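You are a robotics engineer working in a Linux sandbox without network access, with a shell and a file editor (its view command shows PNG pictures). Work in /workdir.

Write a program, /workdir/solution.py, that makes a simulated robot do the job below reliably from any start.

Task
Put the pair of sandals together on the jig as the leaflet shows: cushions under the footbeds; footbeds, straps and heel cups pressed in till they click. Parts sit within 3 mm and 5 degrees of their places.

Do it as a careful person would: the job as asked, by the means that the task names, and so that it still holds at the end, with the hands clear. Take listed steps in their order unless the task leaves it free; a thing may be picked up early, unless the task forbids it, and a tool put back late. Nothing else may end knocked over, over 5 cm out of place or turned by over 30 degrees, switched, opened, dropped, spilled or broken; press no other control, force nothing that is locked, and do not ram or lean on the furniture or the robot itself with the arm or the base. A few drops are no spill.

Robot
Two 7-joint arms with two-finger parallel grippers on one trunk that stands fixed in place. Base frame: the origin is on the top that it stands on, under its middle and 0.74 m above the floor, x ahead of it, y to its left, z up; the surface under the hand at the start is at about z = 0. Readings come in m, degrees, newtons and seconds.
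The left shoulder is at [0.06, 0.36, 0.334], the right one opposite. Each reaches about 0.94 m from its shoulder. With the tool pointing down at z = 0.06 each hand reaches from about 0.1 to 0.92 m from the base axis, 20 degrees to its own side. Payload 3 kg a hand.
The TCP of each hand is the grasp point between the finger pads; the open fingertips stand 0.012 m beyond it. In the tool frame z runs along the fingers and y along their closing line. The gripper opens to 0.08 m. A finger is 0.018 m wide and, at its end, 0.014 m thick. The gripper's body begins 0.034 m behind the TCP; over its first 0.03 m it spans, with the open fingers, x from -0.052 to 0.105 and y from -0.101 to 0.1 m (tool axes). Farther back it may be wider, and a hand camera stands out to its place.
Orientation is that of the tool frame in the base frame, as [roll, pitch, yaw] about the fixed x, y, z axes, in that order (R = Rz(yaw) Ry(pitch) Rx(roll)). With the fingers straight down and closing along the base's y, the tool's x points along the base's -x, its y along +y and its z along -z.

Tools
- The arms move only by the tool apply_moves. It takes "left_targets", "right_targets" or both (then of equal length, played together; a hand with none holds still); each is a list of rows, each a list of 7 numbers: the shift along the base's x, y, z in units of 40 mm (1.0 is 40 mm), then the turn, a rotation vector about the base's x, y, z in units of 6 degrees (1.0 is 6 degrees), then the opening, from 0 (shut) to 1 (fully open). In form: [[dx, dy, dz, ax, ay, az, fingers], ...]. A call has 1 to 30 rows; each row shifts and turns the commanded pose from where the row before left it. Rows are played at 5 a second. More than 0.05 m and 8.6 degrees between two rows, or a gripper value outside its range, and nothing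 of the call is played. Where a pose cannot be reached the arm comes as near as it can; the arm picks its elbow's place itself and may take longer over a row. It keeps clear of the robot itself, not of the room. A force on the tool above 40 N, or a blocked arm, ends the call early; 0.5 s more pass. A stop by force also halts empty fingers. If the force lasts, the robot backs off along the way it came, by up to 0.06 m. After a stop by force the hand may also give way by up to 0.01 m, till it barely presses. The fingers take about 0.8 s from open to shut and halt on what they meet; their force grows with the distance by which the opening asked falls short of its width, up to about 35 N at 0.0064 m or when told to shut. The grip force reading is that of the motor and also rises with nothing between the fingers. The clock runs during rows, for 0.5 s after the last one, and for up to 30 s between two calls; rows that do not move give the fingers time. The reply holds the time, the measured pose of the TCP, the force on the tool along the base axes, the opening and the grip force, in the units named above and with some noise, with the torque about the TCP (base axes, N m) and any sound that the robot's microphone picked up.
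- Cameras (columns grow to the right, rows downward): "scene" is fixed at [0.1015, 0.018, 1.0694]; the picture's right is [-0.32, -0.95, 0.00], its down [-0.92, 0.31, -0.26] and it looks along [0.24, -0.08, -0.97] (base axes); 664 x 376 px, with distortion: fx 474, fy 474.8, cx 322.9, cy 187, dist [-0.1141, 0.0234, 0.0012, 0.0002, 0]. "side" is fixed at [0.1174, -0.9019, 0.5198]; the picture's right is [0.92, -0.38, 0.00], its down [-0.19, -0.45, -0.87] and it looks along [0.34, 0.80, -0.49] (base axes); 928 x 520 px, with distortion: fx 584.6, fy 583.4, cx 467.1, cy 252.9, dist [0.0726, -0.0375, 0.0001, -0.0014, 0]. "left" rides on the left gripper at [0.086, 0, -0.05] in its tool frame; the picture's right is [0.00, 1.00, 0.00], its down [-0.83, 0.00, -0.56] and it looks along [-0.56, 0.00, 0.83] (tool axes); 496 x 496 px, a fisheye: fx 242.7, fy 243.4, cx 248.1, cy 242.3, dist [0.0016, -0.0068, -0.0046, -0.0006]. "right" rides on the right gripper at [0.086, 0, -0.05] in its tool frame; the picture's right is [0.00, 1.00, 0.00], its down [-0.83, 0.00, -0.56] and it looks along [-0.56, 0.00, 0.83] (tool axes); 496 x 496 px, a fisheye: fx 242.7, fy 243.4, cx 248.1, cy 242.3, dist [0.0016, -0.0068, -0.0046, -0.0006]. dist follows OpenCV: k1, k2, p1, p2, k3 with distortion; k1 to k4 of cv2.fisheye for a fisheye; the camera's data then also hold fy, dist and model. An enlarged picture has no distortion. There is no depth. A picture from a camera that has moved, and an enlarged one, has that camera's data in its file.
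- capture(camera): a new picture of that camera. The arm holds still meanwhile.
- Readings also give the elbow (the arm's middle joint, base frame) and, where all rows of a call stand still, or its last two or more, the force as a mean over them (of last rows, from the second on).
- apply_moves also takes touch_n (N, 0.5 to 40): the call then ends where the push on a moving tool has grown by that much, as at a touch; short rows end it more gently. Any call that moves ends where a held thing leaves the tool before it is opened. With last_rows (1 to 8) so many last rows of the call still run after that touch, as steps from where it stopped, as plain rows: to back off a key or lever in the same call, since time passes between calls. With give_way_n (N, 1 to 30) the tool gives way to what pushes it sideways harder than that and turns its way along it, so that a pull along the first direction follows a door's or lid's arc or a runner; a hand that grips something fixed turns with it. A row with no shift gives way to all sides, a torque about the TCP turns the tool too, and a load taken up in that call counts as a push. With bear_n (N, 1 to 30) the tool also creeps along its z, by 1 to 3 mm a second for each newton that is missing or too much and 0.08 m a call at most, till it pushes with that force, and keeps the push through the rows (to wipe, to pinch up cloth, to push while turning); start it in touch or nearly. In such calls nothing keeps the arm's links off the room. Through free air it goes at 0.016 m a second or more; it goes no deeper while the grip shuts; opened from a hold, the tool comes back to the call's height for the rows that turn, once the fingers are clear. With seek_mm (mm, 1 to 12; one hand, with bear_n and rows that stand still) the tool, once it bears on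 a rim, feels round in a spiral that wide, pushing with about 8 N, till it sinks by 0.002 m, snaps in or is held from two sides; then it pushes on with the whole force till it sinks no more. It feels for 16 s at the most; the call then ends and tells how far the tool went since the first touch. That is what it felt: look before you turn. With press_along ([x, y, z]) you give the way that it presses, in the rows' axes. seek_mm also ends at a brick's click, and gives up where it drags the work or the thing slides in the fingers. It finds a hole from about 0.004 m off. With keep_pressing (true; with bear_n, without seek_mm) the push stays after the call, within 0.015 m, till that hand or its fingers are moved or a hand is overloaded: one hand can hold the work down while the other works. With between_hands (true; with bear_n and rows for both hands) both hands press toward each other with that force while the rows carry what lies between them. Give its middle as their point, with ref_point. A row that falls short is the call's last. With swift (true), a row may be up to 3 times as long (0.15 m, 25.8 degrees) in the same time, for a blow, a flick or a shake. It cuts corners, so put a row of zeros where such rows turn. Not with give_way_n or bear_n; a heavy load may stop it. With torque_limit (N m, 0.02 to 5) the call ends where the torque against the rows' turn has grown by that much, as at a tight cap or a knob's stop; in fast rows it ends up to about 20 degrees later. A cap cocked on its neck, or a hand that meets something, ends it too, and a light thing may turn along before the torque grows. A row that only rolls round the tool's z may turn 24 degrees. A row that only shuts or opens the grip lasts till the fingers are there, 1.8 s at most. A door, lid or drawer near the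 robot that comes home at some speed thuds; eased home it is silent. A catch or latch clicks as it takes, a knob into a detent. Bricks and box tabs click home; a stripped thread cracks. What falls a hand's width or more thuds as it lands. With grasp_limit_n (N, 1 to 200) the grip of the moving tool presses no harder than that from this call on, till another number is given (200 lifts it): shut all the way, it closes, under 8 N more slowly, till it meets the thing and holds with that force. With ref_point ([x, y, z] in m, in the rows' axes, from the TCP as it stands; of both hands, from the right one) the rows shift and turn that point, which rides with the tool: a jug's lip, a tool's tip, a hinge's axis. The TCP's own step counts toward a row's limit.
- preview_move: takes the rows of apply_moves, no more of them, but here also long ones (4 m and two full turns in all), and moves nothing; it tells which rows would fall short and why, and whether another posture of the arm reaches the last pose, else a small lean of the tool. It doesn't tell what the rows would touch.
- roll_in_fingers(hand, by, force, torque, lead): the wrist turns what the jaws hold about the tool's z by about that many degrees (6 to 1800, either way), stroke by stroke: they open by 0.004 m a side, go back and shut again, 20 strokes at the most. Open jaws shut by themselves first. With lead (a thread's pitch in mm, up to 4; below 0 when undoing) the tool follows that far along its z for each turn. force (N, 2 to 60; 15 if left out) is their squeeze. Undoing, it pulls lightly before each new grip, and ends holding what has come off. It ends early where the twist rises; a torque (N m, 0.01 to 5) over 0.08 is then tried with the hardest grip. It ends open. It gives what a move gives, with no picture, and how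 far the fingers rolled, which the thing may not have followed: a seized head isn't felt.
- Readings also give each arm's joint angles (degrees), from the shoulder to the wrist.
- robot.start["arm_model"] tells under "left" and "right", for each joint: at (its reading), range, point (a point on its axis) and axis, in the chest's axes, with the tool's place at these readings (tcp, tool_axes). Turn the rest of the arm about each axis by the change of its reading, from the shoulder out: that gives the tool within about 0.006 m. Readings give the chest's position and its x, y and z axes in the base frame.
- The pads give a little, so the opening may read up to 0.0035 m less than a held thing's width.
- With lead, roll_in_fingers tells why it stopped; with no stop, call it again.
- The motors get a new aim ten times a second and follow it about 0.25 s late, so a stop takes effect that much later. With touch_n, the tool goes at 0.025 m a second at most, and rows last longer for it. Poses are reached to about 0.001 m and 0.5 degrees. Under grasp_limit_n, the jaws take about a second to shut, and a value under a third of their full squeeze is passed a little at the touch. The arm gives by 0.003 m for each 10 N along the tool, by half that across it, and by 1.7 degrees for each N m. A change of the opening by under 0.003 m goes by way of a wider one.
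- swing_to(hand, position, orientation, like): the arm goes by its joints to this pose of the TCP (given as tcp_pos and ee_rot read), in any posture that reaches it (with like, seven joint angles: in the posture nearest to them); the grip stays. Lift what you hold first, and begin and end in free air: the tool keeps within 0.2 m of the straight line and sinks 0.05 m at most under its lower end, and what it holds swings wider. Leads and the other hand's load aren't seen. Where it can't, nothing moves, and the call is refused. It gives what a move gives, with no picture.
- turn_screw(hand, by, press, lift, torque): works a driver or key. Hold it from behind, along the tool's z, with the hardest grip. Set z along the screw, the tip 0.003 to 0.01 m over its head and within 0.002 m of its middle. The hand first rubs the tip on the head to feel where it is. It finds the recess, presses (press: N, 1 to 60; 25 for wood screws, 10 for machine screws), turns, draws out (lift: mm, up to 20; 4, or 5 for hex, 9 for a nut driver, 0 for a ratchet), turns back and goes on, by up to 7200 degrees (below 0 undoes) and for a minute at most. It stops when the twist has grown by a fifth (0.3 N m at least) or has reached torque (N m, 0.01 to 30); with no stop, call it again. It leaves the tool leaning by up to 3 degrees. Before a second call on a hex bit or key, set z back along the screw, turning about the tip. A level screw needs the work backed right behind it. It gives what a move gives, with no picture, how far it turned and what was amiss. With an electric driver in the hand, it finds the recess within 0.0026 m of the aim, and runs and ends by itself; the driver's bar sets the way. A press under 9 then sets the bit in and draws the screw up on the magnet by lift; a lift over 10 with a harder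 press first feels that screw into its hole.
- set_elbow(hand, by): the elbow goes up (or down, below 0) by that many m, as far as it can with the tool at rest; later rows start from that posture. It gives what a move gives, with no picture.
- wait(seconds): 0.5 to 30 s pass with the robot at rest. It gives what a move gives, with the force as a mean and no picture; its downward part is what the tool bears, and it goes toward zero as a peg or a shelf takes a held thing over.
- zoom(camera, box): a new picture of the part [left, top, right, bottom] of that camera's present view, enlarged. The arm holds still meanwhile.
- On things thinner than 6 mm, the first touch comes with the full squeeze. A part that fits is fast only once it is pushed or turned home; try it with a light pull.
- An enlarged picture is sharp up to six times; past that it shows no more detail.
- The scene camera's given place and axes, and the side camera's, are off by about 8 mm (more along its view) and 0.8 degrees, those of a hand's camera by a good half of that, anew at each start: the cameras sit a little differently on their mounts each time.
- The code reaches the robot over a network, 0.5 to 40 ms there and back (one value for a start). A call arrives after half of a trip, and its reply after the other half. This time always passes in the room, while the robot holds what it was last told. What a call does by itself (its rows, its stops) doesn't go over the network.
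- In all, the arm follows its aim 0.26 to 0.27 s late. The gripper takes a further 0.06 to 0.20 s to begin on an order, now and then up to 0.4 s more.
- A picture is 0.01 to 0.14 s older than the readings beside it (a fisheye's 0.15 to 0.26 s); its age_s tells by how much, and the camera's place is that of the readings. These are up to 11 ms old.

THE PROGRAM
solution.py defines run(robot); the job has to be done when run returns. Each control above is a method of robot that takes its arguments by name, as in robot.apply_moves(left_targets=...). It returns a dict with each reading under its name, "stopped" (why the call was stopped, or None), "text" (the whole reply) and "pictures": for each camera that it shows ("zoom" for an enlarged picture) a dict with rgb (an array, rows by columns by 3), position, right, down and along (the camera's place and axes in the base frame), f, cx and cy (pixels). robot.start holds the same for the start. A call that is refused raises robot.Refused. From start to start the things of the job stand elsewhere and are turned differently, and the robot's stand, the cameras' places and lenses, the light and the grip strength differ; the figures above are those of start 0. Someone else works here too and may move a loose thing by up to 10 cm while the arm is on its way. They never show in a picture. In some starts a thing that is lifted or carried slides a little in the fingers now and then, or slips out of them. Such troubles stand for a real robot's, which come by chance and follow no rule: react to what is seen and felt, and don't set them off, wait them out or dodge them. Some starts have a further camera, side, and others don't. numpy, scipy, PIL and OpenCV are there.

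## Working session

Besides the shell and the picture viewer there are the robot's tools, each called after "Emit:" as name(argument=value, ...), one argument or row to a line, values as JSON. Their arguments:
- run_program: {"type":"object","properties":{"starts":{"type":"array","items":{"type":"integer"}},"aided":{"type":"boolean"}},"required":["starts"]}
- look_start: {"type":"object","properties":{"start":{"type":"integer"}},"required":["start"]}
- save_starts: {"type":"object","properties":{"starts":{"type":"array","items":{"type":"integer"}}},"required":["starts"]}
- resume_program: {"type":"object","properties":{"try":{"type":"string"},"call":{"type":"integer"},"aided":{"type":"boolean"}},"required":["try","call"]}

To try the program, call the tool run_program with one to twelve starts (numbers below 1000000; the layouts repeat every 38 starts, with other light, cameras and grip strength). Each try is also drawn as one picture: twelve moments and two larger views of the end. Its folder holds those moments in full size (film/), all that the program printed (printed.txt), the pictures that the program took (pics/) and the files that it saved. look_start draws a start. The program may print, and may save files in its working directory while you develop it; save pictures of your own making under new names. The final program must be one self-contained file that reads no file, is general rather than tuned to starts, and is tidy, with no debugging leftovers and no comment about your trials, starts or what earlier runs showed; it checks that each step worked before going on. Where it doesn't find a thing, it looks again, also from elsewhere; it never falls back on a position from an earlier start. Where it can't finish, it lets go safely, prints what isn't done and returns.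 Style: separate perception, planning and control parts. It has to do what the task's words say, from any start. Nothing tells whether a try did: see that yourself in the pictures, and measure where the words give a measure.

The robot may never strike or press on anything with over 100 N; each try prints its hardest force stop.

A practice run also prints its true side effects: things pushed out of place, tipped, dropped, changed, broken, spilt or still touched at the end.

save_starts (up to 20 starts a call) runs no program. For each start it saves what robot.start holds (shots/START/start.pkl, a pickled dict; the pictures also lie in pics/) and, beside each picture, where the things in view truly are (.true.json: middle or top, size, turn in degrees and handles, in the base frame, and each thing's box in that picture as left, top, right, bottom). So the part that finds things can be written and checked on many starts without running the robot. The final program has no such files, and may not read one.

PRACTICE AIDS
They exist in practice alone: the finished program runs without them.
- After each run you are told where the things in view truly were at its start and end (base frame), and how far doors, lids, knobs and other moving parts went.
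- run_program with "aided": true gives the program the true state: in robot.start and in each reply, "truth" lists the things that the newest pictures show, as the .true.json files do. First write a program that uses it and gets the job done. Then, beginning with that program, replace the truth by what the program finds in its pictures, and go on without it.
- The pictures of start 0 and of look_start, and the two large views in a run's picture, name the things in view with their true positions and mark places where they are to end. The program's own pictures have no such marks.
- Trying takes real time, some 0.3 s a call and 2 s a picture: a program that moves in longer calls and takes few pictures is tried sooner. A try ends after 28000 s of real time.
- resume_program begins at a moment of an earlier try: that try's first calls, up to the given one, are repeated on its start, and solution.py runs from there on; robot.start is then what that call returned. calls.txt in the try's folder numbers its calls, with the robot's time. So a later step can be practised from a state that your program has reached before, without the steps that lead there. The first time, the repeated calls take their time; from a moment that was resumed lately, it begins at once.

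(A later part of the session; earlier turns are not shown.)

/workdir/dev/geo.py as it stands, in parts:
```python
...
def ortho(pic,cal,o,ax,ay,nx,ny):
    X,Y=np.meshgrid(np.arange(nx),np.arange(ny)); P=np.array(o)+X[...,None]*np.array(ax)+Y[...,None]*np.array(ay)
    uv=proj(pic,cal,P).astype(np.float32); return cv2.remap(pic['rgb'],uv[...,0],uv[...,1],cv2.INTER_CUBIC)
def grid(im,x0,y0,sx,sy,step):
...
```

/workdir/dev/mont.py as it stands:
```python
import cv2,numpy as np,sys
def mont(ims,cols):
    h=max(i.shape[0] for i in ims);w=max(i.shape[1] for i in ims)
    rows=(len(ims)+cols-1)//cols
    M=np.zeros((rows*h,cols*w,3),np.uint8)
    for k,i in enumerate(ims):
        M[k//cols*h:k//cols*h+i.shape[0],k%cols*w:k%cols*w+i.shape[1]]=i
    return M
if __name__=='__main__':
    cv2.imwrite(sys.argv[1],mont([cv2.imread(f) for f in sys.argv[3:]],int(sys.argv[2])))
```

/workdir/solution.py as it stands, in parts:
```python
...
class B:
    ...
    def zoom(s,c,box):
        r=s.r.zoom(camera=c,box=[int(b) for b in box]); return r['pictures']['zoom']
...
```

```bash
cd /workdir; cat > /tmp/t.py <<'EOF'
import sys; sys.path.insert(0,'dev')
from geo import *
so,fb=pickle.load(open('dev/outl.pkl','rb'))
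print(np.round(so,1).tolist());print(np.round(fb,1).tolist())
L=pickle.load(open('runs/005_start0/log.pkl','rb'));cal,_=pickle.load(open('dev/cal0.pkl','rb'));print(cal)
print({k:(v if k!='rgb' else v.shape) for k,v in L[20]['pic'].items()})
print({k:(v if k!='rgb' else v.shape) for k,v in pickle.load(open('shots/0/start.pkl','rb'))['pictures']['left'].items()})
cv2.imwrite('/tmp/m.png',cv2.resize(mont([L[i]['pic']['rgb'][...,::-1] for i in [0,16,20,21,25,40,44,48,49,50,52,54]],4),None,fx=.75,fy=.75,interpolation=cv2.INTER_AREA))
EOF
python3 /tmp/t.py
```

```text
[[-96.9, 0.0], [-95.8, -8.3], [-92.6, -15.9], [-87.3, -22.3], [-80.4, -27.1], [-72.7, -30.2], [-64.5, -31.9], [-56.1, -32.4], [-47.8, -32.2], [-39.4, -31.7], [-31.1, -31.1], [-22.7, -31.1], [-14.4, -31.7], [-6.1, -32.9], [2.1, -34.5], [10.3, -36.1], [18.5, -37.7], [26.8, -39.0], [35.1, -39.8], [43.5, -39.9], [51.8, -39.1], [59.9, -37.3], [67.6, -34.1], [74.6, -29.5], [80.9, -24.0], [86.3, -17.6], [91.0, -10.7], [94.7, -3.2], [96.8, 4.8], [96.7, 13.2], [94.3, 21.1], [89.8, 28.1], [83.3, 33.4], [75.7, 36.8], [67.6, 38.9], [59.3, 39.9], [50.9, 40.1], [42.6, 39.9], [34.2, 39.4], [25.9, 38.7], [17.6, 37.7], [9.4, 36.3], [1.2, 34.3], [-6.7, 31.7], [-14.8, 29.7], [-23.0, 28.5], [-31.3, 29.5], [-39.4, 31.2], [-47.7, 32.5], [-56.0, 32.9], [-64.4, 32.1], [-72.5, 30.2], [-80.2, 27.0], [-87.1, 22.3], [-92.5, 15.9], [-95.7, 8.3]]
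[[-87.4, -0.0], [-86.6, -5.6], [-84.4, -10.7], [-80.6, -14.9], [-75.9, -18.0], [-70.7, -20.0], [-65.2, -21.2], [-59.6, -21.8], [-54.0, -22.5], [-48.3, -22.6], [-42.7, -22.3], [-37.1, -21.9], [-31.5, -21.6], [-25.8, -21.6], [-20.2, -21.8], [-14.6, -22.2], [-9.0, -22.9], [-3.4, -23.5], [2.2, -23.6], [7.9, -23.8], [13.2, -25.6], [18.2, -28.0], [23.7, -29.1], [29.3, -29.8], [34.9, -30.3], [40.6, -30.4], [46.2, -30.1], [51.8, -29.2], [57.2, -27.7], [62.3, -25.4], [67.0, -22.3], [71.3, -18.6], [75.2, -14.5], [78.6, -10.1], [81.7, -5.4], [84.2, -0.3], [85.8, 5.1], [86.0, 10.7], [84.8, 16.2], [82.1, 21.1], [78.0, 24.9], [73.0, 27.5], [67.6, 29.2], [62.1, 30.2], [56.5, 30.8], [50.9, 30.9], [45.2, 30.8], [39.6, 30.6], [34.0, 30.3], [28.4, 29.8], [22.8, 29.3], [17.3, 27.9], [12.4, 25.2], [7.0, 23.8], [1.3, 23.7], [-4.2, 23.0], [-9.6, 21.5], [-15.1, 20.1], [-20.7, 19.4], [-26.3, 19.4], [-31.9, 20.1], [-37.4, 21.1], [-43.0, 22.3], [-48.6, 22.8], [-54.2, 23.0], [-59.8, 22.4], [-65.4, 21.5], [-70.8, 20.1], [-76.0, 17.9], [-80.7, 14.8], [-84.5, 10.7], [-86.7, 5.5]]
[-0.004 -0.002  0.009  0.007  0.003  0.002 -0.    -0.     0.   ]
{'position': array([ 0.332, -0.091,  0.27 ]), 'right': array([0.006, 1.   , 0.005]), 'down': array([ 1.   , -0.006,  0.007]), 'along': array([ 0.007,  0.005, -1.   ]), 'f': 844.1, 'cx': 466.1, 'cy': 481.8, 'age_s': 0.238, 'rgb': (496, 496, 3)}
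{'position': array([0.533, 0.108, 0.382]), 'right': array([ 0.001,  1.   , -0.001]), 'down': array([ 0.826, -0.   ,  0.563]), 'along': array([ 0.563, -0.001, -0.826]), 'f': 242.7, 'cx': 248.1, 'cy': 242.3, 'fy': 243.4, 'dist': array([ 0.002, -0.007, -0.005, -0.001]), 'model': 'fisheye', 'age_s': 0.216, 'rgb': (496, 496, 3)}
```

View /tmp/m.png

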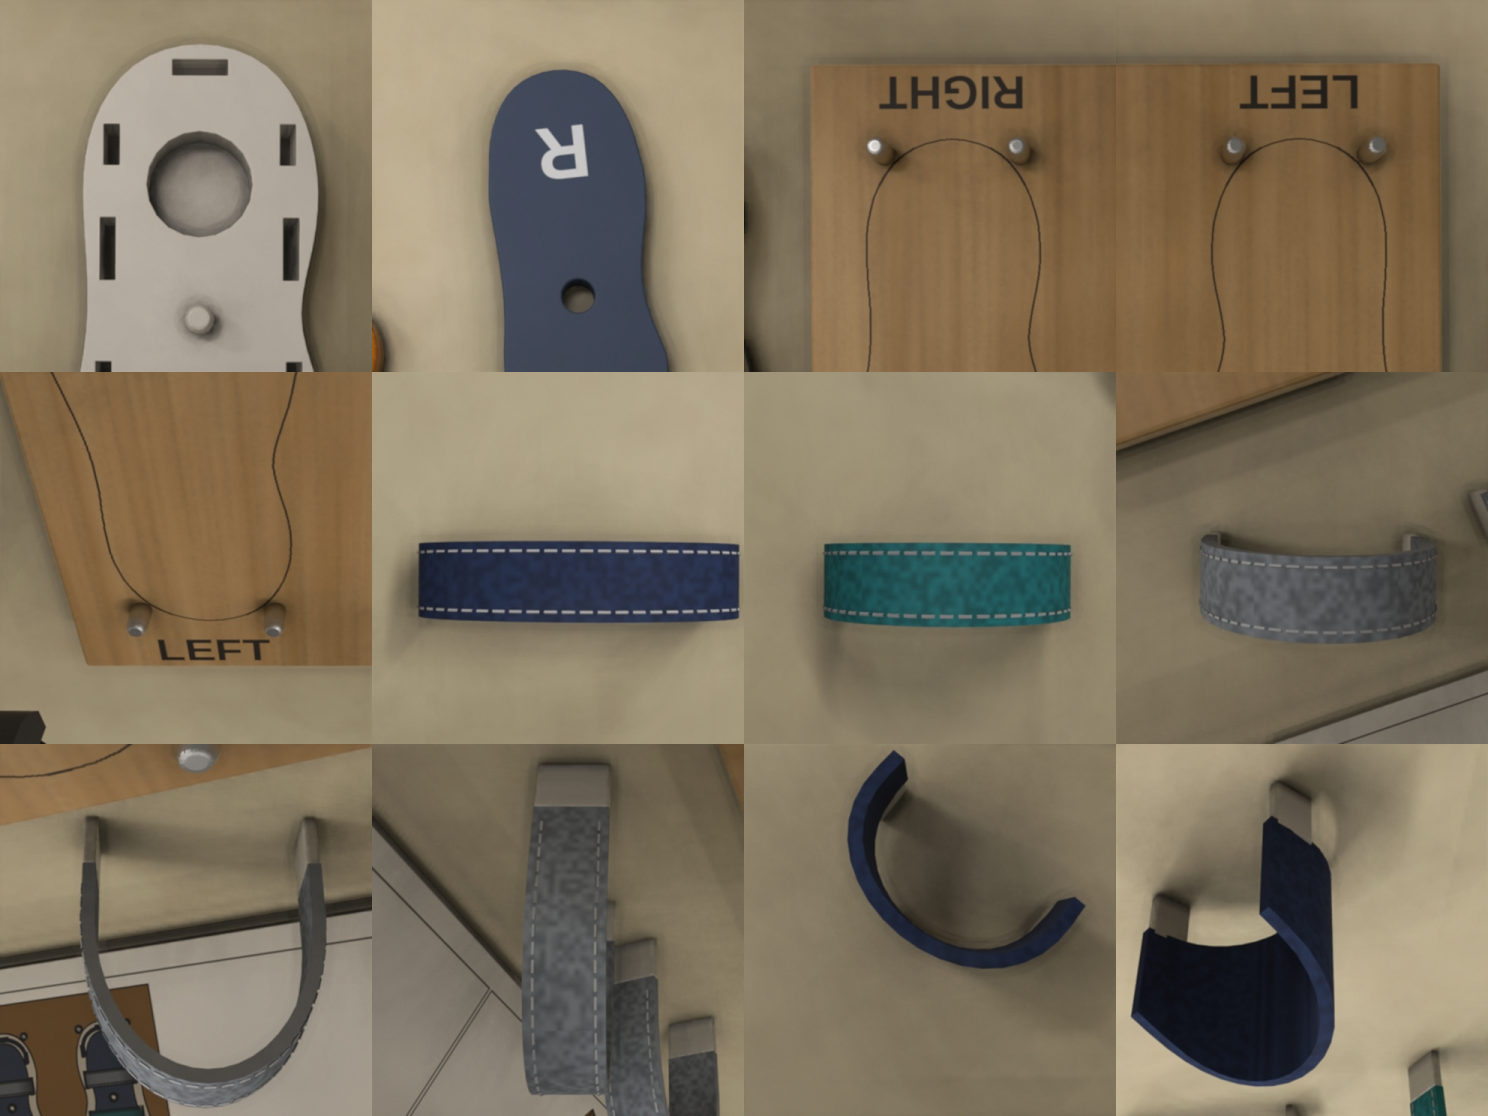

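```bash
cd /workdir; cat > dev/src/00_base.py <<'EOF'
"""Puts a pair of sandals together on their jig, in the order of the leaflet.

The file has these parts: geometry, the models of the parts, perception (pictures to poses and obstacles),
planning (grasps, postures and ways), control (the robot's calls) and the job that ties them together.
Lengths are in metres, angles in radians and poses are 4 x 4 matrices in the base frame, unless said otherwise.
"""
from collections import namedtuple
from functools import cached_property
from itertools import product

import cv2
import numpy as np
from scipy.interpolate import CubicSpline
from scipy.sparse.csgraph import dijkstra
from scipy.spatial import cKDTree
from scipy.spatial.transform import Rotation

MM = 0.001
DEG = np.pi / 180
HANDS = ("left", "right")

# ======================================================================================================================
# Geometry
# ======================================================================================================================


def turn(axis, angle):
    """Rotation matrices about the x (0), y (1) or z (2) axis, one for each angle."""
    angle = np.asarray(angle, float)
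    i, j = (axis + 1) % 3, (axis + 2) % 3
    matrix = np.zeros(angle.shape + (3, 3))
    matrix[..., axis, axis] = 1
    matrix[..., i, i] = matrix[..., j, j] = np.cos(angle)
    matrix[..., j, i] = np.sin(angle)
    matrix[..., i, j] = -np.sin(angle)
    return matrix


def frame(position=(0, 0, 0), rotation=np.eye(3)):
    pose = np.eye(4)
    pose[:3, :3], pose[:3, 3] = rotation, position
    return pose


def inverse(pose):
    return frame(-pose[:3, :3].T @ pose[:3, 3], pose[:3, :3].T)


def carry(pose, points):
    """Points given in the frame of a pose, as seen from outside it."""
    return np.asarray(points) @ pose[:3, :3].T + pose[:3, 3]


def raised(pose, height):
    return frame((0, 0, height)) @ pose


def nudge(step):
    """The small motion that is given as a shift followed by a rotation vector."""
    return frame(step[:3], Rotation.from_rotvec(step[3:]).as_matrix())


def difference(start, end):
    """The shift and the rotation vector, in base axes, that take one pose to another."""
    return end[:3, 3] - start[:3, 3], Rotation.from_matrix(end[:3, :3] @ start[:3, :3].T).as_rotvec()


def length(vectors):
    return np.linalg.norm(vectors, axis=-1)


def unit(vectors):
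    return vectors / np.maximum(length(vectors), 1e-12)[..., None]


def dot(a, b):
    return np.einsum("...i,...i->...", a, b)


def lean(pose):
    """The angle between a pose's z axis and straight up."""
    return np.arccos(np.clip(pose[2, 2], -1, 1))


def lattice(*axes):
    return np.stack(np.meshgrid(*axes, indexing="ij"), -1).reshape(-1, len(axes))


def thinned(points, spacing):
    return points[np.unique(np.floor(points / spacing), axis=0, return_index=True)[1]]


def box_skin(low, high, spacing):
    points = lattice(*[np.linspace(a, b, int((b - a) / spacing) + 2) for a, b in zip(low, high)])
    return points[(np.isclose(points, low) | np.isclose(points, high)).any(1)]


# ======================================================================================================================
# Model of the hand, in the tool frame
# ======================================================================================================================

DOWN = np.diag([-1.0, 1.0, -1.0])
WIDEST = 80 * MM
CAMERA_MOUNT = frame((0.0863, 0, -0.0508), turn(2, 90 * DEG) @ turn(0, -34.2 * DEG))
PALM_BOXES = MM * np.array([
    [(-21, -101, -50), (21, 101, -34)],
    [(-31, -103, -108), (31, 103, -50)],
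    [(-53, -19, -82), (-30, 19, -44)],
    [(74, -20, -84), (110, 20, -48)],
    [(30, -14, -115), (80, 14, -62)],
    [(-90, -45, -160), (45, 45, -108)],
])
FINGER_BOXES = MM * np.array([
    [(-9, 0, -5), (9, 15, 12.5)],
    [(-10, 1, -14), (10, 21, -5)],
    [(-11, 2, -34), (11, 27, -14)],
])
PALM_SKIN = np.concatenate([box_skin(low, high, 8 * MM) for low, high in PALM_BOXES])
FINGER_SKIN = np.concatenate([box_skin(low, high, 3.5 * MM) for low, high in FINGER_BOXES])


def finger_skin(opening):
    one = FINGER_SKIN + (0, opening / 2, 0)
    return np.concatenate([one, one * (1, -1, 1)])


def hand_boxes(opening):
    one = FINGER_BOXES + (0, opening / 2, 0)
    return np.concatenate([PALM_BOXES, one, np.sort(one * (1, -1, 1), axis=1)])


EOF
cat > dev/src/40_kin.py <<'EOF'
# ======================================================================================================================
# Planning
# ======================================================================================================================


class Terrain:
    """A height map of all that a hand has to keep clear of."""
    CELL = 2 * MM
    CORNER = np.array([-0.3, -1.15])
    SIZE = np.array([650, 1150])

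    def __init__(self, points):
        self.height = np.zeros(self.SIZE, np.float32)
        np.maximum.at(self.height, self.cells(points), points[:, 2])
        self._grown = {}

    @classmethod
    def cells(cls, points):
        index = np.clip(((points[..., :2] - cls.CORNER) / cls.CELL).astype(int), 0, cls.SIZE - 1)
        return index[..., 0], index[..., 1]

    def grown(self, margin):
        if margin not in self._grown:
            cells = round(margin / self.CELL)
            square = round(0.45 * cells)
            height = cv2.dilate(self.height, np.ones((2 * square + 1,) * 2, np.uint8))
            cross = cv2.getStructuringElement(cv2.MORPH_CROSS, (3, 3))
            self._grown[margin] = cv2.dilate(height, cross, iterations=cells - square)
        return self._grown[margin]

    def headroom(self, points, margin):
        """How far each point is above the highest thing within a margin around it."""
        return points[..., 2] - self.grown(margin)[self.cells(points)]


class Chain:
    """The kinematics of one arm, and balls that cover its links."""
    UPPER, BEND, FORE, WRIST, HAND = 0.316, 0.0825, 0.384, 0.088, 0.207
    LINKS = ((2, (0, 0, 0)), (1, (0, 0, 0)), (2, (0, 0, UPPER)), (1, (BEND, 0, 0)), (2, (-BEND, 0, FORE)),
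             (1, (0, 0, 0)), (2, (-WRIST, 0, HAND)))
    # Each ball: the joint that carries it, its place in that joint's frame and its radius, in mm.
    BALLS = np.array([
        (1, 0, 68, 0, 62), (1, 0, -68, 0, 62), (1, 0, 0, 0, 62), (1, 0, 0, 110, 60), (1, 0, 0, 210, 60),
        (3, 0, 50, 0, 62), (3, 0, -50, 0, 62), (3, -82, 0, 90, 60), (3, -82, 0, 180, 58),
        (4, 0, 75, -100, 35), (4, 0, -75, -100, 35), (4, 0, 75, 0, 52), (4, 0, -75, 0, 52), (5, 0, 0, 0, 50),
        (6, 0, 0, -225, 46), (6, 0, 0, -180, 46), (6, 0, 0, -130, 46), (6, -62, 0, -125, 27),
        (6, 0, 66, -70, 40), (6, 0, -66, -70, 40), (6, -12, 0, -68, 42), (6, 88, 0, -65, 24),
        (6, 0, 35, -15, 14), (6, 0, -35, -15, 14)])
    RADII = BALLS[:, 4] * MM
    SHOULDER, BEYOND_SHOULDER, BEYOND_ELBOW = slice(0, 3), slice(5, 17), slice(11, None)
    COLUMN = MM * np.array([(0, 0, -90, 57), (0, 0, -150, 57), (0, 0, -210, 58), (0, 0, -280, 62), (-75, 0, -285, 72)])

    def __init__(self, model, chest):
        self.shoulder = np.add(model["point"][0], chest)
        sense = np.sign(model["axis"][0][2])
        self.signs = np.array([sense, 1, sense, 1, sense, 1, sense])
        self.limits = np.sort(np.radians(model["range"]) * self.signs[:, None], axis=1)
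        self.column = self.COLUMN + np.append(self.shoulder, 0)

    def joints(self, postures):
        """The places and the axes of all joints' frames; the last one is the tool's."""
        postures = np.atleast_2d(postures)
        places, axes = [], []
        place, rotation = np.tile(self.shoulder, (len(postures), 1)), np.eye(3)
        for (axis, offset), angle in zip(self.LINKS, postures.T):
            place, rotation = place + rotation @ np.array(offset, float), rotation @ turn(axis, angle)
            places.append(place)
            axes.append(rotation)
        return np.stack(places, 1), np.stack(axes, 1)

    def tool(self, posture):
        places, axes = self.joints(posture)
        return frame(places[0, -1], axes[0, -1])

    def balls(self, postures):
        places, axes = self.joints(postures)
        joint = self.BALLS[:, 0]
        return places[:, joint] + np.einsum("nkij,kj->nki", axes[:, joint], self.BALLS[:, 1:4] * MM)

    def postures(self, tool):
        """All postures that give a tool pose, in closed form for each of many angles of the last joint."""
        q7 = np.arange(*self.limits[6], 3 * DEG)
        hand = tool[:3, :3] @ turn(2, -q7)
        wrist = carry(tool, (0, 0, -self.HAND)) + self.WRIST * hand[:, :, 0]
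        back = np.einsum("nji,nj->ni", hand, self.shoulder - wrist)
        upper, fore = np.hypot(self.BEND, self.UPPER), np.hypot(self.BEND, self.FORE)
        found = []
        with np.errstate(invalid="ignore", divide="ignore"):
            q4 = (np.arctan(self.BEND / self.UPPER) + np.arctan(self.BEND / self.FORE)
                  + np.arccos((dot(back, back) - upper ** 2 - fore ** 2) / (2 * upper * fore)))
            folded = -(np.array([-self.BEND, 0, self.FORE]) + turn(1, -q4) @ np.array([self.BEND, 0, self.UPPER]))
            for wrist_side, shoulder_side in product((1, -1), repeat=2):
                q6 = (wrist_side * np.arccos(folded[:, 2] / np.hypot(back[:, 0], back[:, 2]))
                      - np.arctan2(back[:, 0], back[:, 2]))
                rolled = np.einsum("nij,nj->ni", turn(1, q6), back)
                q5 = np.arctan2(0, folded[:, 0]) - np.arctan2(rolled[:, 1], rolled[:, 0])
                arm = hand @ turn(1, -q6) @ turn(2, -q5) @ turn(1, -q4)
                q1 = np.arctan2(shoulder_side * arm[:, 1, 2], shoulder_side * arm[:, 0, 2])
                q2 = shoulder_side * np.arccos(arm[:, 2, 2].clip(-1, 1))
                q3 = np.arctan2(shoulder_side * arm[:, 2, 1], -shoulder_side * arm[:, 2, 0])
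                q5, q6 = (np.array([q5, q6]) + np.pi) % (2 * np.pi) - np.pi
                found.append(np.c_[q1, q2, q3, q4, q5, q6, q7])
            found = np.concatenate(found)
            return found[(self.slack(found) > 2 * DEG).all(1)]

    def slack(self, postures):
        """How far each joint is from the nearer of its ends."""
        return np.minimum(postures - self.limits[:, 0], self.limits[:, 1] - postures)


def gap(centres, radii, other_centres, other_radii):
    """The least distance between two sets of balls, for each of many arrangements."""
    apart = length(centres[..., :, None, :] - other_centres[..., None, :, :])
    return (apart - radii[:, None] - other_radii).min((-1, -2))


def travel(a, b):
    """A measure of the time that it takes to go between postures."""
    change = np.abs(a - b)
    return change.max(-1) + 0.2 * change.sum(-1)


class Pilot:
    """Finds postures and ways for one arm, clear of the terrain, the camera's pole and both arms."""
    POLE = np.array([(0, 0, height, 0.045) for height in np.arange(0.03, 1.1, 0.06)])
    HAND_SKIN = thinned(np.concatenate([finger_skin(0), finger_skin(0.04), finger_skin(WIDEST), PALM_SKIN]), 0.014)

    def __init__(self, chain, terrain, other_chain, other_posture):
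        self.chain, self.terrain = chain, terrain
        other_arm = np.c_[other_chain.balls(other_posture)[0], Chain.RADII + 0.02]
        self.fixtures = np.concatenate([self.POLE, other_chain.column, other_arm])

    def body_gap(self, postures):
        """The least distance from the robot's own body, or nothing where the arm meets the terrain."""
        balls, radii, column = self.chain.balls(postures), Chain.RADII, self.chain.column
        near, far, links = Chain.SHOULDER, Chain.BEYOND_ELBOW, Chain.BEYOND_SHOULDER
        least = np.min([gap(balls[:, far], radii[far], balls[:, near], radii[near]),
                        gap(balls[:, far], radii[far], column[:, :3], column[:, 3]),
                        gap(balls[:, 5:], radii[5:], self.fixtures[:, :3], self.fixtures[:, 3])], axis=0)
        return np.where((self.terrain.headroom(balls[:, links], 0.06) > radii[links]).all(1), least, 0)

    def rated_postures(self, tool):
        """The usable postures for a tool pose, and how awkward each is."""
        postures = self.chain.postures(tool)
        if not len(postures):
            return postures, np.zeros(0)
        elbow = self.chain.joints(postures)[0][:, 3, 2]
        cost = ((4 / (self.chain.slack(postures) / DEG + 1)).sum(1) + 5 * (elbow.max() - elbow)
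                + np.abs(postures) @ (0, 0, 0.12, 0, 0.3, 0, 0))
        best = np.argsort(cost)[:90]
        room = self.body_gap(postures[best])
        usable = room > 0.012
        return postures[best][usable], cost[best][usable] + 2 * np.clip(1 - room[usable] / 0.05, 0, 1) ** 2

    def entry(self, low, high):
        """The postures at the high pose from which the tool can go straight to the low one, with their costs."""
        shift, _ = difference(low, high)
        steps = max(1, round(length(shift) / 0.04))
        postures, cost = self.rated_postures(low)
        for step in range(1, steps + 1):
            if not len(postures):
                break
            above, above_cost = self.rated_postures(frame(shift * step / steps) @ low)
            jump = (np.abs(above[:, None] - postures) * (0.4, 1, 0.4, 1, 1, 1, 1)).max(-1)
            cost = np.where(jump < 22 * DEG, np.maximum(above_cost[:, None], cost), np.inf).min(1) + 0.05 * above_cost
            postures, cost = above[np.isfinite(cost)], cost[np.isfinite(cost)]
        return postures, cost

    def leg_is_clear(self, start, end, skin, margin):
        postures = np.linspace(start, end, int(np.abs(end - start) @ (22, 26, 14, 20, 8, 10, 4)) + 3)[1:]
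        places, axes = self.chain.joints(postures)
        tcp, origin = places[:, -1], self.chain.tool(start)[:3, 3]
        straight = np.linspace(origin, tcp[-1], len(tcp) + 1)[1:]
        if length(tcp - straight).max() > 0.15 or tcp[:, 2].min() < min(origin[2], tcp[-1, 2]) - 0.035:
            return False
        points = skin @ axes[:, -1].transpose(0, 2, 1) + tcp[:, None]
        return self.terrain.headroom(points, margin).min() > margin and self.body_gap(postures).min() > 0.008

    def waypoints(self, start, end, random):
        """Postures through which a way may lead: above both ends, between them and scattered around."""
        found = []
        for posture in (start, end):
            tool = self.chain.tool(posture)
            outward = unit((tool[:3, 3] - self.chain.shoulder) * (1, 1, 0))
            for up, out in ((0.03, 0), (0.06, 0), (0.12, 0), (0.02, 0.06), (0.06, -0.08)):
                options = self.chain.postures(frame(out * outward) @ raised(tool, up))
                if len(options):
                    found.append(options[travel(options, posture).argmin()])
        lift = DEG * np.array([0, -10, 0, -14, 0, 0, 0])
        found += [start + share * (end - start) + up * lift for share in (0.25, 0.5, 0.75) for up in (0, 0.5, 1, 2)]
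        found += [start + random.random() * (end - start) + random.uniform(0, 3) * lift + random.normal(0, 0.3, 7)
                  for _ in range(30)]
        return np.clip(found, self.chain.limits[:, 0] + 5 * DEG, self.chain.limits[:, 1] - 5 * DEG)

    def way(self, start, end, load, random, direct=True):
        """The postures to swing through, with the points of a load given in the tool frame; None if there is no way."""
        skin = np.concatenate([self.HAND_SKIN, load])
        if direct and self.leg_is_clear(start, end, skin, 0.018):
            return [end]
        for margin in (0.018, 0.012, 0.006):
            nodes = np.array([start, end] + [posture for posture in self.waypoints(start, end, random)
                                             if self.leg_is_clear(posture, posture, skin, margin)])
            costs = travel(nodes[:, None], nodes) + 0.4
            costs[0, 1] *= direct
            checked = set()
            while len(checked) < 250:
                before = dijkstra(costs, indices=0, return_predecessors=True)[1]
                if before[1] < 0:
                    break
                route = [1]
                while route[0]:
                    route.insert(0, before[route[0]])
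                legs = list(zip(route, route[1:]))
                for a, b in set(legs) - checked:
                    checked.add((a, b))
                    costs[a, b] *= self.leg_is_clear(nodes[a], nodes[b], skin, margin)
                if all(costs[leg] for leg in legs):
                    return list(nodes[route[1:]])
        return None


EOF
cat > /tmp/t.py <<'EOF'
import pickle,time
exec(open('dev/src/00_base.py').read());exec(open('dev/src/40_kin.py').read())
np.set_printoptions(precision=2,suppress=True,linewidth=200)
st=pickle.load(open('shots/0/start.pkl','rb'))
C={h:Chain(st['arm_model'][h],st['chest position']) for h in HANDS}
park=np.radians([0,-25,0,100,0,105,0]);print(C['left'].tool(park),len(PALM_SKIN),len(FINGER_SKIN),len(Pilot.HAND_SKIN))
P=Pilot(C['right'],Terrain(np.zeros((1,3))),C['left'],park)
for r in [.13,.15,.17,.19,.22,.26,.3,.33,.36,.45,.7,.78]:
  for yaw in (0,180):
    t=time.time();low=frame((.06+r,-.36,.03),turn(2,yaw*DEG)@DOWN);Q,c=P.entry(low,raised(low,.08))
    if len(Q):
        t1=time.time();w=P.way(park,Q[c.argmin()],np.zeros((0,3)),np.random.default_rng(0));print(r,yaw,np.degrees(Q[c.argmin()]).round(),c.min().round(2),round(t1-t,3),w and len(w),round(time.time()-t1,3))
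    else: print(r,yaw,'none')
for q in [[88,-12,-75,164,146,-22,44],[-19,6,36,171,146,-6,50],[12,6,-26,170,-152,-6,-42],[-45.7,-75.5,92,173.8,90.3,75.5,-60]]: print(P.body_gap(np.radians([q]))*1e3)
EOF
python3 /tmp/t.py
```

```text
[[-1.    0.   -0.    0.44]
 [ 0.    1.    0.    0.36]
 [ 0.    0.   -1.    0.63]
 [ 0.    0.    0.    1.  ]] 2780 634 739
0.13 0 none
0.13 180 none
0.15 0 none
0.15 180 none
0.17 0 none
0.17 180 none
0.19 0 [ -95.   13.  108.  166.  145.  -22. -134.] 3.36 0.007 2 0.045
0.19 180 [  96.   12. -108.  165. -147.  -22.  -44.] 3.33 0.009 2 0.046
0.22 0 [ -79.   14.   91.  161.  143.  -24. -134.] 2.14 0.008 2 0.035
0.22 180 [  78.   13.  -90.  160. -145.  -24.  -44.] 2.11 0.01 2 0.035
0.26 0 [ -60.   15.   70.  153.  146.  -26. -140.] 2.11 0.008 2 0.044
0.26 180 [  59.   14.  -68.  152. -148.  -26.  -38.] 2.08 0.01 2 0.042
0.3 0 [ -45.   17.   53.  144.  150.  -28. -146.] 2.45 0.01 2 0.041
0.3 180 [  43.   17.  -51.  144. -152.  -28.  -32.] 2.4 0.01 2 0.043
0.33 0 [  4.  -6.  -4. 169.  -1.  18.   1.] 0.92 0.012 1 0.003
0.33 180 [   4.   -6.   -4.  169.   -1.   18. -179.] 1.02 0.013 1 0.004
0.36 0 [ 11.  -2. -11. 163.  -1.  19.   1.] 0.63 0.015 1 0.004
0.36 180 [  11.   -2.  -11.  163.   -1.   19. -179.] 0.73 0.012 1 0.004
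0.45 0 [ -4.   9.   4. 147.  -1.  24.   1.] 0.42 0.01 1 0.003
0.45 180 [  -4.    9.    4.  147.   -1.   24. -179.] 0.53 0.007 1 0.004
0.7 0 [-2. 42.  2. 90. -2. 48.  1.] 0.33 0.006 1 0.003
0.7 180 [  -2.   42.    2.   90.   -2.   48. -179.] 0.44 0.005 1 0.004
0.78 0 [-2. 60.  3. 58. -3. 62.  1.] 0.41 0.004 1 0.004
0.78 180 [  -2.   60.    3.   58.   -3.   62. -179.] 0.52 0.004 1 0.004
[22.9]
[5.49]
[5.08]
[-26.75]
```

```bash
cd /workdir; ls dev/src; sed -i 's/(1, 0, 68, 0, 62), (1, 0, -68, 0, 62)/(1, 0, 77, 0, 65), (1, 0, -77, 0, 65)/' dev/src/40_kin.py
cat > dev/src/10_parts.py <<'EOF'
# ======================================================================================================================
# Models of the parts, in mm: x points to the toes and z up from the surface that a part stands on
# ======================================================================================================================

RIGHT_SOLE = [
    (-96.9, 0), (-92.6, -15.9), (-80.4, -27.1), (-64.5, -31.9), (-47.8, -32.2), (-31.1, -31.1), (-14.4, -31.7),
    (2.1, -34.5), (18.5, -37.7), (35.1, -39.8), (51.8, -39.1), (67.6, -34.1), (80.9, -24), (91, -10.7), (96.8, 4.8),
    (94.3, 21.1), (83.3, 33.4), (67.6, 38.9), (50.9, 40.1), (34.2, 39.4), (17.6, 37.7), (1.2, 34.3), (-14.8, 29.7),
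    (-23, 28.6), (-31.3, 29.5), (-47.7, 32.5), (-64.4, 32.1), (-80.2, 27), (-92.5, 15.9)]
RIGHT_FOOTBED = [
    (-86.6, 0), (-83.6, -10.7), (-75.1, -18), (-64.4, -21.2), (-53.2, -22.5), (-41.9, -22.3), (-30.7, -21.6),
    (-19.4, -21.8), (-8.2, -22.9), (3, -23.6), (8.7, -23.8), (14, -25.6), (19, -28), (24.5, -29.1), (35.7, -30.3),
    (47, -30.1), (58, -27.7), (67.8, -22.3), (76, -14.5), (82.5, -5.4), (86.6, 5.1), (85.6, 16.2), (78.8, 24.9),
    (68.4, 29.2), (57.3, 30.8), (46, 30.8), (34.8, 30.3), (23.6, 29.3), (18.1, 27.9), (13.2, 25.2), (7.8, 23.8),
    (2.1, 23.7), (-8.8, 21.5), (-19.9, 19.4), (-31.1, 20.1), (-42.2, 22.3), (-53.4, 23), (-64.6, 21.5), (-75.2, 17.9),
    (-83.7, 10.7)]
STUDS = (-20, 73)
POCKETS = ((-58, 14.7), (40, 18.7))
SIDE_SLOTS = ((42, 34, 17.4), (0, 26.5, 17.4), (-40, 25.5, 17.4), (-69, 24.5, 11.4))
RIGHT_PINS = ((-91.5, -24.5), (-91.5, 24.5), (80, -31), (88, 36))
JIG_TOP, SOLE_TOP, TAB_DEPTH = 21, 20, 11.5
SOLE_AHEAD, SOLE_ASIDE = 8, 56
SIDES = {"left": -1, "right": 1}
TINTED, PLAIN, DRAWN = range(3)


def smooth_outline(points, side):
    """A closed curve through the points of a right part's outline, mirrored for a left one."""
    points = np.array(points + points[:1])
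    run = np.r_[0, np.cumsum(length(np.diff(points, axis=0)))]
    curve = CubicSpline(run, points, bc_type="periodic")(np.linspace(0, run[-1], 170, endpoint=False))
    return (curve * (1, side))[::side]


def arc(x, y, half_width, half_height, angles):
    return np.c_[x + half_width * np.cos(angles), y + half_height * np.sin(angles)]


def circle(x, y, radius):
    return arc(x, y, radius, radius, np.linspace(0, 2 * np.pi, int(14 + 1.5 * radius), endpoint=False))


def rectangle(x, y, width, height):
    return (x, y) + np.array([(-1, -1), (1, -1), (1, 1), (-1, 1)]) * (width / 2, height / 2)


class Shape:
    """A body made of prisms: samples of its edges, points on its skin and the space that it fills.

    An edge sample holds a point, the edge's direction, the normals of the two faces that meet there and a style:
    TINTED where the body has its own colour, PLAIN where it has not, DRAWN for a dark line on a face.
    """
    VOXEL = 1 * MM

    def __init__(self, spacing=2.5):
        self.spacing = spacing
        self.edges, self.styles, self.skin, self.prisms = np.zeros((0, 4, 3)), np.zeros(0, int), np.zeros((0, 3)), []

    def _walk(self, outline):
        """Points along an anticlockwise outline, with its direction and outward normal there."""
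        corners = np.c_[outline, np.zeros(len(outline))]
        sides = np.roll(corners, -1, 0) - corners
        counts = np.maximum(1, np.round(length(sides) / self.spacing)).astype(int)
        shares = np.concatenate([(np.arange(count) + 0.5) / count for count in counts])[:, None]
        along = unit(sides).repeat(counts, 0)
        return corners.repeat(counts, 0) + shares * sides.repeat(counts, 0), along, np.cross(along, (0, 0, 1))

    def _add_edges(self, points, along, normal_a, normal_b, style, order=(0, 1, 2)):
        samples = np.stack(np.broadcast_arrays(points * MM, along, normal_a, normal_b), 1)
        self.edges = np.concatenate([self.edges, samples[..., order]])
        self.styles = np.r_[self.styles, [style] * len(samples)]

    def prism(self, outline, low, high, style=TINTED, slope=0, order=(0, 1, 2), ends=(-1, 1), sides=True):
        """Adds an outline drawn out from low to high + slope * x; order tells which of its axes are the body's."""
        points, along, outward = self._walk(outline)
        up = np.array([0, 0, 1.0])
        if -1 in ends:
            self._add_edges(points + low * up, along, -up, outward, style, order)
        if 1 in ends:
            self._add_edges(points + (high + slope * points[:, :1]) * up, unit(along + slope * along[:, :1] * up),
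                            unit(np.array([-slope, 0, 1])), outward, style, order)
        normals = np.cross(unit(np.c_[np.roll(outline, -1, 0) - outline, np.zeros(len(outline))]), up)
        for index, (x, y) in enumerate(outline if sides else ()):
            column = lattice([x], [y], np.arange(low + self.spacing / 2, high + slope * x - 0.5, self.spacing))
            self._add_edges(column, up, normals[index - 1], normals[index], style, order)
        self.prisms.append((outline, low, high, slope, order))
        return self

    def hole(self, outline, height):
        points, along, outward = self._walk(outline)
        self._add_edges(points + (0, 0, height), along, (0, 0, 1), -outward, PLAIN)

    def line(self, outline, height):
        points, along, _ = self._walk(outline)
        self._add_edges(points + (0, 0, height), along, (0, 0, 1), (0, 0, 1), DRAWN)
EOF
cat > /tmp/t.py <<'EOF'
import sys; sys.path.insert(0,'dev')
from geo import *
L=pickle.load(open('runs/005_start0/log.pkl','rb'));cal,_=pickle.load(open('dev/cal0.pkl','rb'))
so,fb=pickle.load(open('dev/outl.pkl','rb'))
# pins: median ortho at z=32
out=[]
for z in (.032,.021):
  ims=np.array([ortho(l['pic'],cal[:6],[.343-.135,-.146+.07,z],[.0002,0,0],[0,-.0002,0],1300,680) for l in L[20:40]]).astype(float)
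  ok=ims.sum(-1,keepdims=True)>0; im=((ims*ok).sum(0)/np.maximum(ok.sum(0),1)).astype(np.uint8)
  g=grid(im,-135,70,.2,-.2,10)
  if z<.03:
    for x,y in so: cv2.circle(g,(int((x+135)/.2),int((70-y)/.2)),2,(255,0,0),-1)
  out.append(g)
cv2.imwrite('/tmp/m.png',np.vstack(out))
EOF
python3 /tmp/t.py
```

```text
00_base.py
40_kin.py
```

View /tmp/m.png

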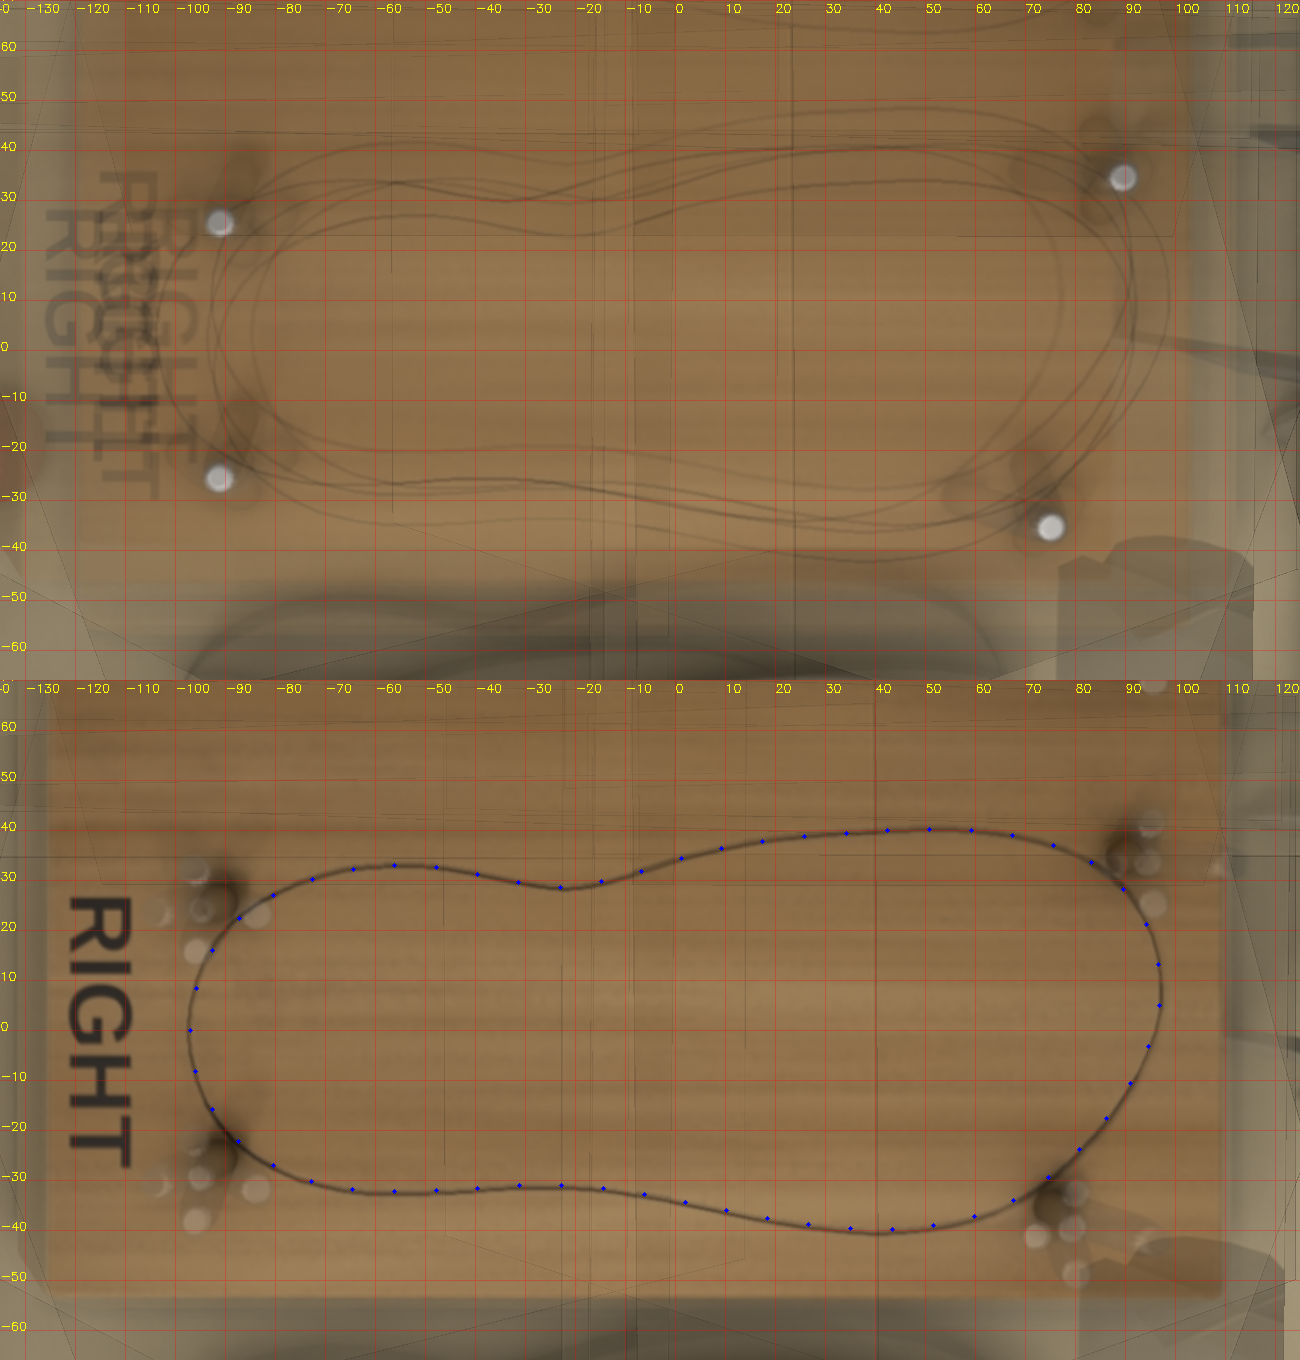

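```bash
cd /workdir; python3 - <<'EOF'
s=open('dev/src/10_parts.py').read()
s=s.replace("RIGHT_PINS = ((-91.5, -24.5), (-91.5, 24.5), (80, -31), (88, 36))","RIGHT_PINS = ((-91, -25.5), (-91, 25.5), (75.1, -35.3), (89.7, 34.6))")
s=s.replace("    VOXEL = 1 * MM\n","    PIXELS_PER_MM = 4\n")
s=s.replace("self.edges, self.styles, self.skin, self.prisms = np.zeros((0, 4, 3)), np.zeros(0, int), np.zeros((0, 3)), []","self.edges, self.styles, self.faces, self.prisms = np.zeros((0, 4, 3)), np.zeros(0, int), [], []")
s=s.replace("""        self.prisms.append((outline, low, high, slope, order))
        return self
""","""        corner = outline.min(0) - 1
        pixels = np.round((outline - corner) * self.PIXELS_PER_MM).astype(np.int32)
        mask = cv2.fillPoly(np.zeros(pixels.max(0) + 2, np.uint8), [np.flip(pixels, 1).copy()], 1) > 0
        self.prisms.append((mask, corner, low, high, slope, np.argsort(order)))
        inside = corner + 3 * np.argwhere(mask[::3 * self.PIXELS_PER_MM, ::3 * self.PIXELS_PER_MM])
        for height in (low + 0 * inside[:, 0], high + slope * inside[:, 0]):
            self.faces.append(np.c_[inside, height][:, order] * MM)
        return self
""")
s+='''
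    @cached_property
    def skin(self):
        return np.concatenate([self.edges[:, 0]] + self.faces)

    @cached_property
    def sparse_skin(self):
        return thinned(self.skin, 3 * self.spacing * MM)

    @cached_property
    def bounds(self):
        return np.array([self.skin.min(0), self.skin.max(0)])

    @cached_property
    def middle(self):
        return self.bounds.mean(0)

    @cached_property
    def radius(self):
        return length(self.skin - self.middle).max()

    def contains(self, points):
        near = ((points > self.bounds[0]) & (points < self.bounds[1])).all(-1)
        inside = np.zeros(near.sum(), bool)
        for mask, corner, low, high, slope, order in self.prisms:
            local = points[near][:, order] / MM
            i, j = np.clip(np.round((local[:, :2] - corner) * self.PIXELS_PER_MM), 0, np.subtract(mask.shape, 1)).T
            between = (local[:, 2] > low) & (local[:, 2] < high + slope * local[:, 0])
            inside |= mask[i.astype(int), j.astype(int)] & between
        near[near] = inside
        return near


def jig_shape():
    shape = Shape(4).prism(rectangle(0, 0, 236, 220), 0, JIG_TOP)
    for side in SIDES.values():
        origin = np.array([SOLE_AHEAD, -side * SOLE_ASIDE])
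        shape.line(origin + smooth_outline(RIGHT_SOLE, side), JIG_TOP)
        for x, y in origin + np.multiply(RIGHT_PINS, (1, side)):
            shape.prism(circle(x, y, 2.7)[::2], JIG_TOP, JIG_TOP + 11, PLAIN, ends=(1,), sides=False)
    return shape


def sole_shape(side):
    shape = Shape(3).prism(smooth_outline(RIGHT_SOLE, side), 0, SOLE_TOP)
    for x in STUDS:
        shape.prism(circle(x, 0, 2.8)[::2], SOLE_TOP, SOLE_TOP + 8, PLAIN, ends=(1,), sides=False)
    for x, radius in POCKETS:
        shape.hole(circle(x, 0, radius), SOLE_TOP)
    for (x, y, size), sign in product(SIDE_SLOTS, (1, -1)):
        shape.hole(rectangle(x, sign * y, size, 4.4), SOLE_TOP)
    shape.hole(rectangle(-90.5, 0, 4.4, 15.4), SOLE_TOP)
    return shape


def footbed_shape(side):
    shape = Shape(3).prism(smooth_outline(RIGHT_FOOTBED, side), 0, 8)
    for x in STUDS:
        shape.hole(circle(x, 0, 4.8), 8)
    return shape


def strap_shape(span, height):
    half, angles = span / 2, np.linspace(0, np.pi, 33)
    outer, inner = arc(0, 24, half, height - 24, angles), arc(0, 24, half - 3, height - 27, angles[::-1])
    band = np.vstack([outer, (-half, 13), (3 - half, 13), inner, (half - 3, 13), (half, 13)])
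    shape = Shape().prism(band, -8, 8, order=(2, 0, 1))
    for sign in (1, -1):
        shape.prism(rectangle(sign * (half - 1.5), 6.5, 3, 13), -8, 8, PLAIN, order=(2, 0, 1))
    return shape


def cup_shape():
    angles = np.linspace(np.pi / 2, 3 * np.pi / 2, 29)
    wall = np.vstack([(0, 26), arc(-3, 0, 26, 26, angles), (0, -26), (0, -23), arc(-3, 0, 23, 23, angles[::-1]), (0, 23)])
    shape = Shape().prism(wall, 12, 35.5, slope=-15.5 / 29)
    for tab in (rectangle(-6, 24.5, 10, 3), rectangle(-6, -24.5, 10, 3), rectangle(-27.5, 0, 3, 14)):
        shape.prism(tab, 0, 12, PLAIN, ends=(-1,))
    return shape


'''
open('dev/src/10_parts.py','w').write(s)
EOF
cat > dev/collect.py <<'EOF'
import pickle
class Arms:
    def __init__(self, robot):
        self.robot, self.state = robot, robot.start
        self.chains={h:Chain(robot.start['arm_model'][h],robot.start['chest position']) for h in HANDS}
        self.log=[]
    def tool(self,h): return frame(self.state[h+'_tcp_pos'],Rotation.from_euler('xyz',self.state[h+'_ee_rot'],degrees=True).as_matrix())
    def posture(self,h): return np.radians(self.state[h+'_joint angles'])*self.chains[h].signs
    def swing(self,h,q):
        t=self.chains[h].tool(q)
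        try: self.state=self.robot.swing_to(hand=h,position=t[:3,3].tolist(),orientation=Rotation.from_matrix(t[:3,:3]).as_euler('xyz',degrees=True).tolist(),like=(np.degrees(q)*self.chains[h].signs).tolist())
        except self.robot.Refused as e: print('REFUSED',np.degrees(q).round()); return False
        if self.state['stopped']: print(self.state['stopped'])
        return True
    def shot(self,h,tag,points=None,box=None):
        if points is not None:
            l=carry(inverse(self.tool(h)@CAMERA_MOUNT),points); r=length(l[:,:2]); uv=l[:,:2]*(243*np.arctan2(r,l[:,2])/r)[:,None]+(248,242)
            box=np.clip(np.r_[uv.min(0),uv.max(0)],0,496)
        if box is None: pic=self.robot.capture(camera=h)['pictures'][h]
        else: pic=self.robot.zoom(camera=h,box=[int(b) for b in box])['pictures']['zoom']
        self.log.append(dict(tag=tag,hand=h,pic=pic,tool=self.tool(h),box=box,q=self.posture(h)))
def run(robot):
    import time
    a=Arms(robot); T=robot.start['truth']; j=np.array([t for t in T if t['name']=='sandal jig'][0]['centre']); rng=np.random.default_rng(0)
    P=lattice(np.arange(0,.78,.004),np.arange(-1,.6,.004)); terrain=Terrain(np.c_[P,np.clip((P[:,0]-.53)*1.75,.1,.3)])
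    park=np.radians([0,-25,0,100,0,105,0])
    def reach(h,tool):
        o=HANDS[h=='left']; p=Pilot(a.chains[h],terrain,a.chains[o],a.posture(o)); Q,c=p.rated_postures(tool)
        if not len(Q): print('no posture',h,tool[:3,3]); return False
        q=Q[(c+.3*travel(Q,a.posture(h))).argmin()]; w=p.way(a.posture(h),q,np.zeros((0,3)),rng)
        if w is None: print('no way'); return False
        ok=all(a.swing(h,x) for x in w); a.state=robot.wait(seconds=.5); return ok
    for h in HANDS: a.swing(h,park)
    ys=[y for y in np.arange(-1,.7,.2) if abs(y-j[1])<.55]
    for h in ('right','left'):
        for y in ys:
            if (y<.05)!=(h=='right'): continue
            R=turn(2,(90 if h=='right' else -90)*DEG)@DOWN@turn(1,20*DEG); tool=frame(np.array([.42,y,.5])-R@CAMERA_MOUNT[:3,3],R)
            if not reach(h,tool): continue
            t0=time.time(); a.shot(h,f'fish {y:.1f} 0'); t1=time.time()
            for x0,y0 in product((-.04,.22,.46),(-.24,-.01)): a.shot(h,f'tile {y:.1f}',lattice([x0,x0+.13,x0+.27],[y+y0,y+y0+.25],[0]))
            t2=time.time()
            for k,d in enumerate([(-.03,0),(.03,.03)]):
                a.state=robot.apply_moves(**{h+'_targets':[[d[0]/.04,d[1]/.04,0,0,0,0,1]]+[[0]*6+[1]]*3}); a.shot(h,f'fish {y:.1f} {k+1}')
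        for yaw in (-150,-60,30,120):
            R=turn(2,yaw*DEG)@DOWN; cam=j+R@turn(1,-18*DEG)@[0,0,-.27]
            if reach(h,frame(cam-R@CAMERA_MOUNT[:3,3],R)): a.shot(h,'jig',j+lattice([-.11,.11],[-.1,.1],[0]))
        reach(h,a.chains[h].tool(park))
    print(t1-t0,t2-t1)
    pickle.dump(a.log,open('log.pkl','wb'))
EOF
cat dev/src/00_base.py dev/src/40_kin.py dev/collect.py > solution.py
```

```text
(no output)
```

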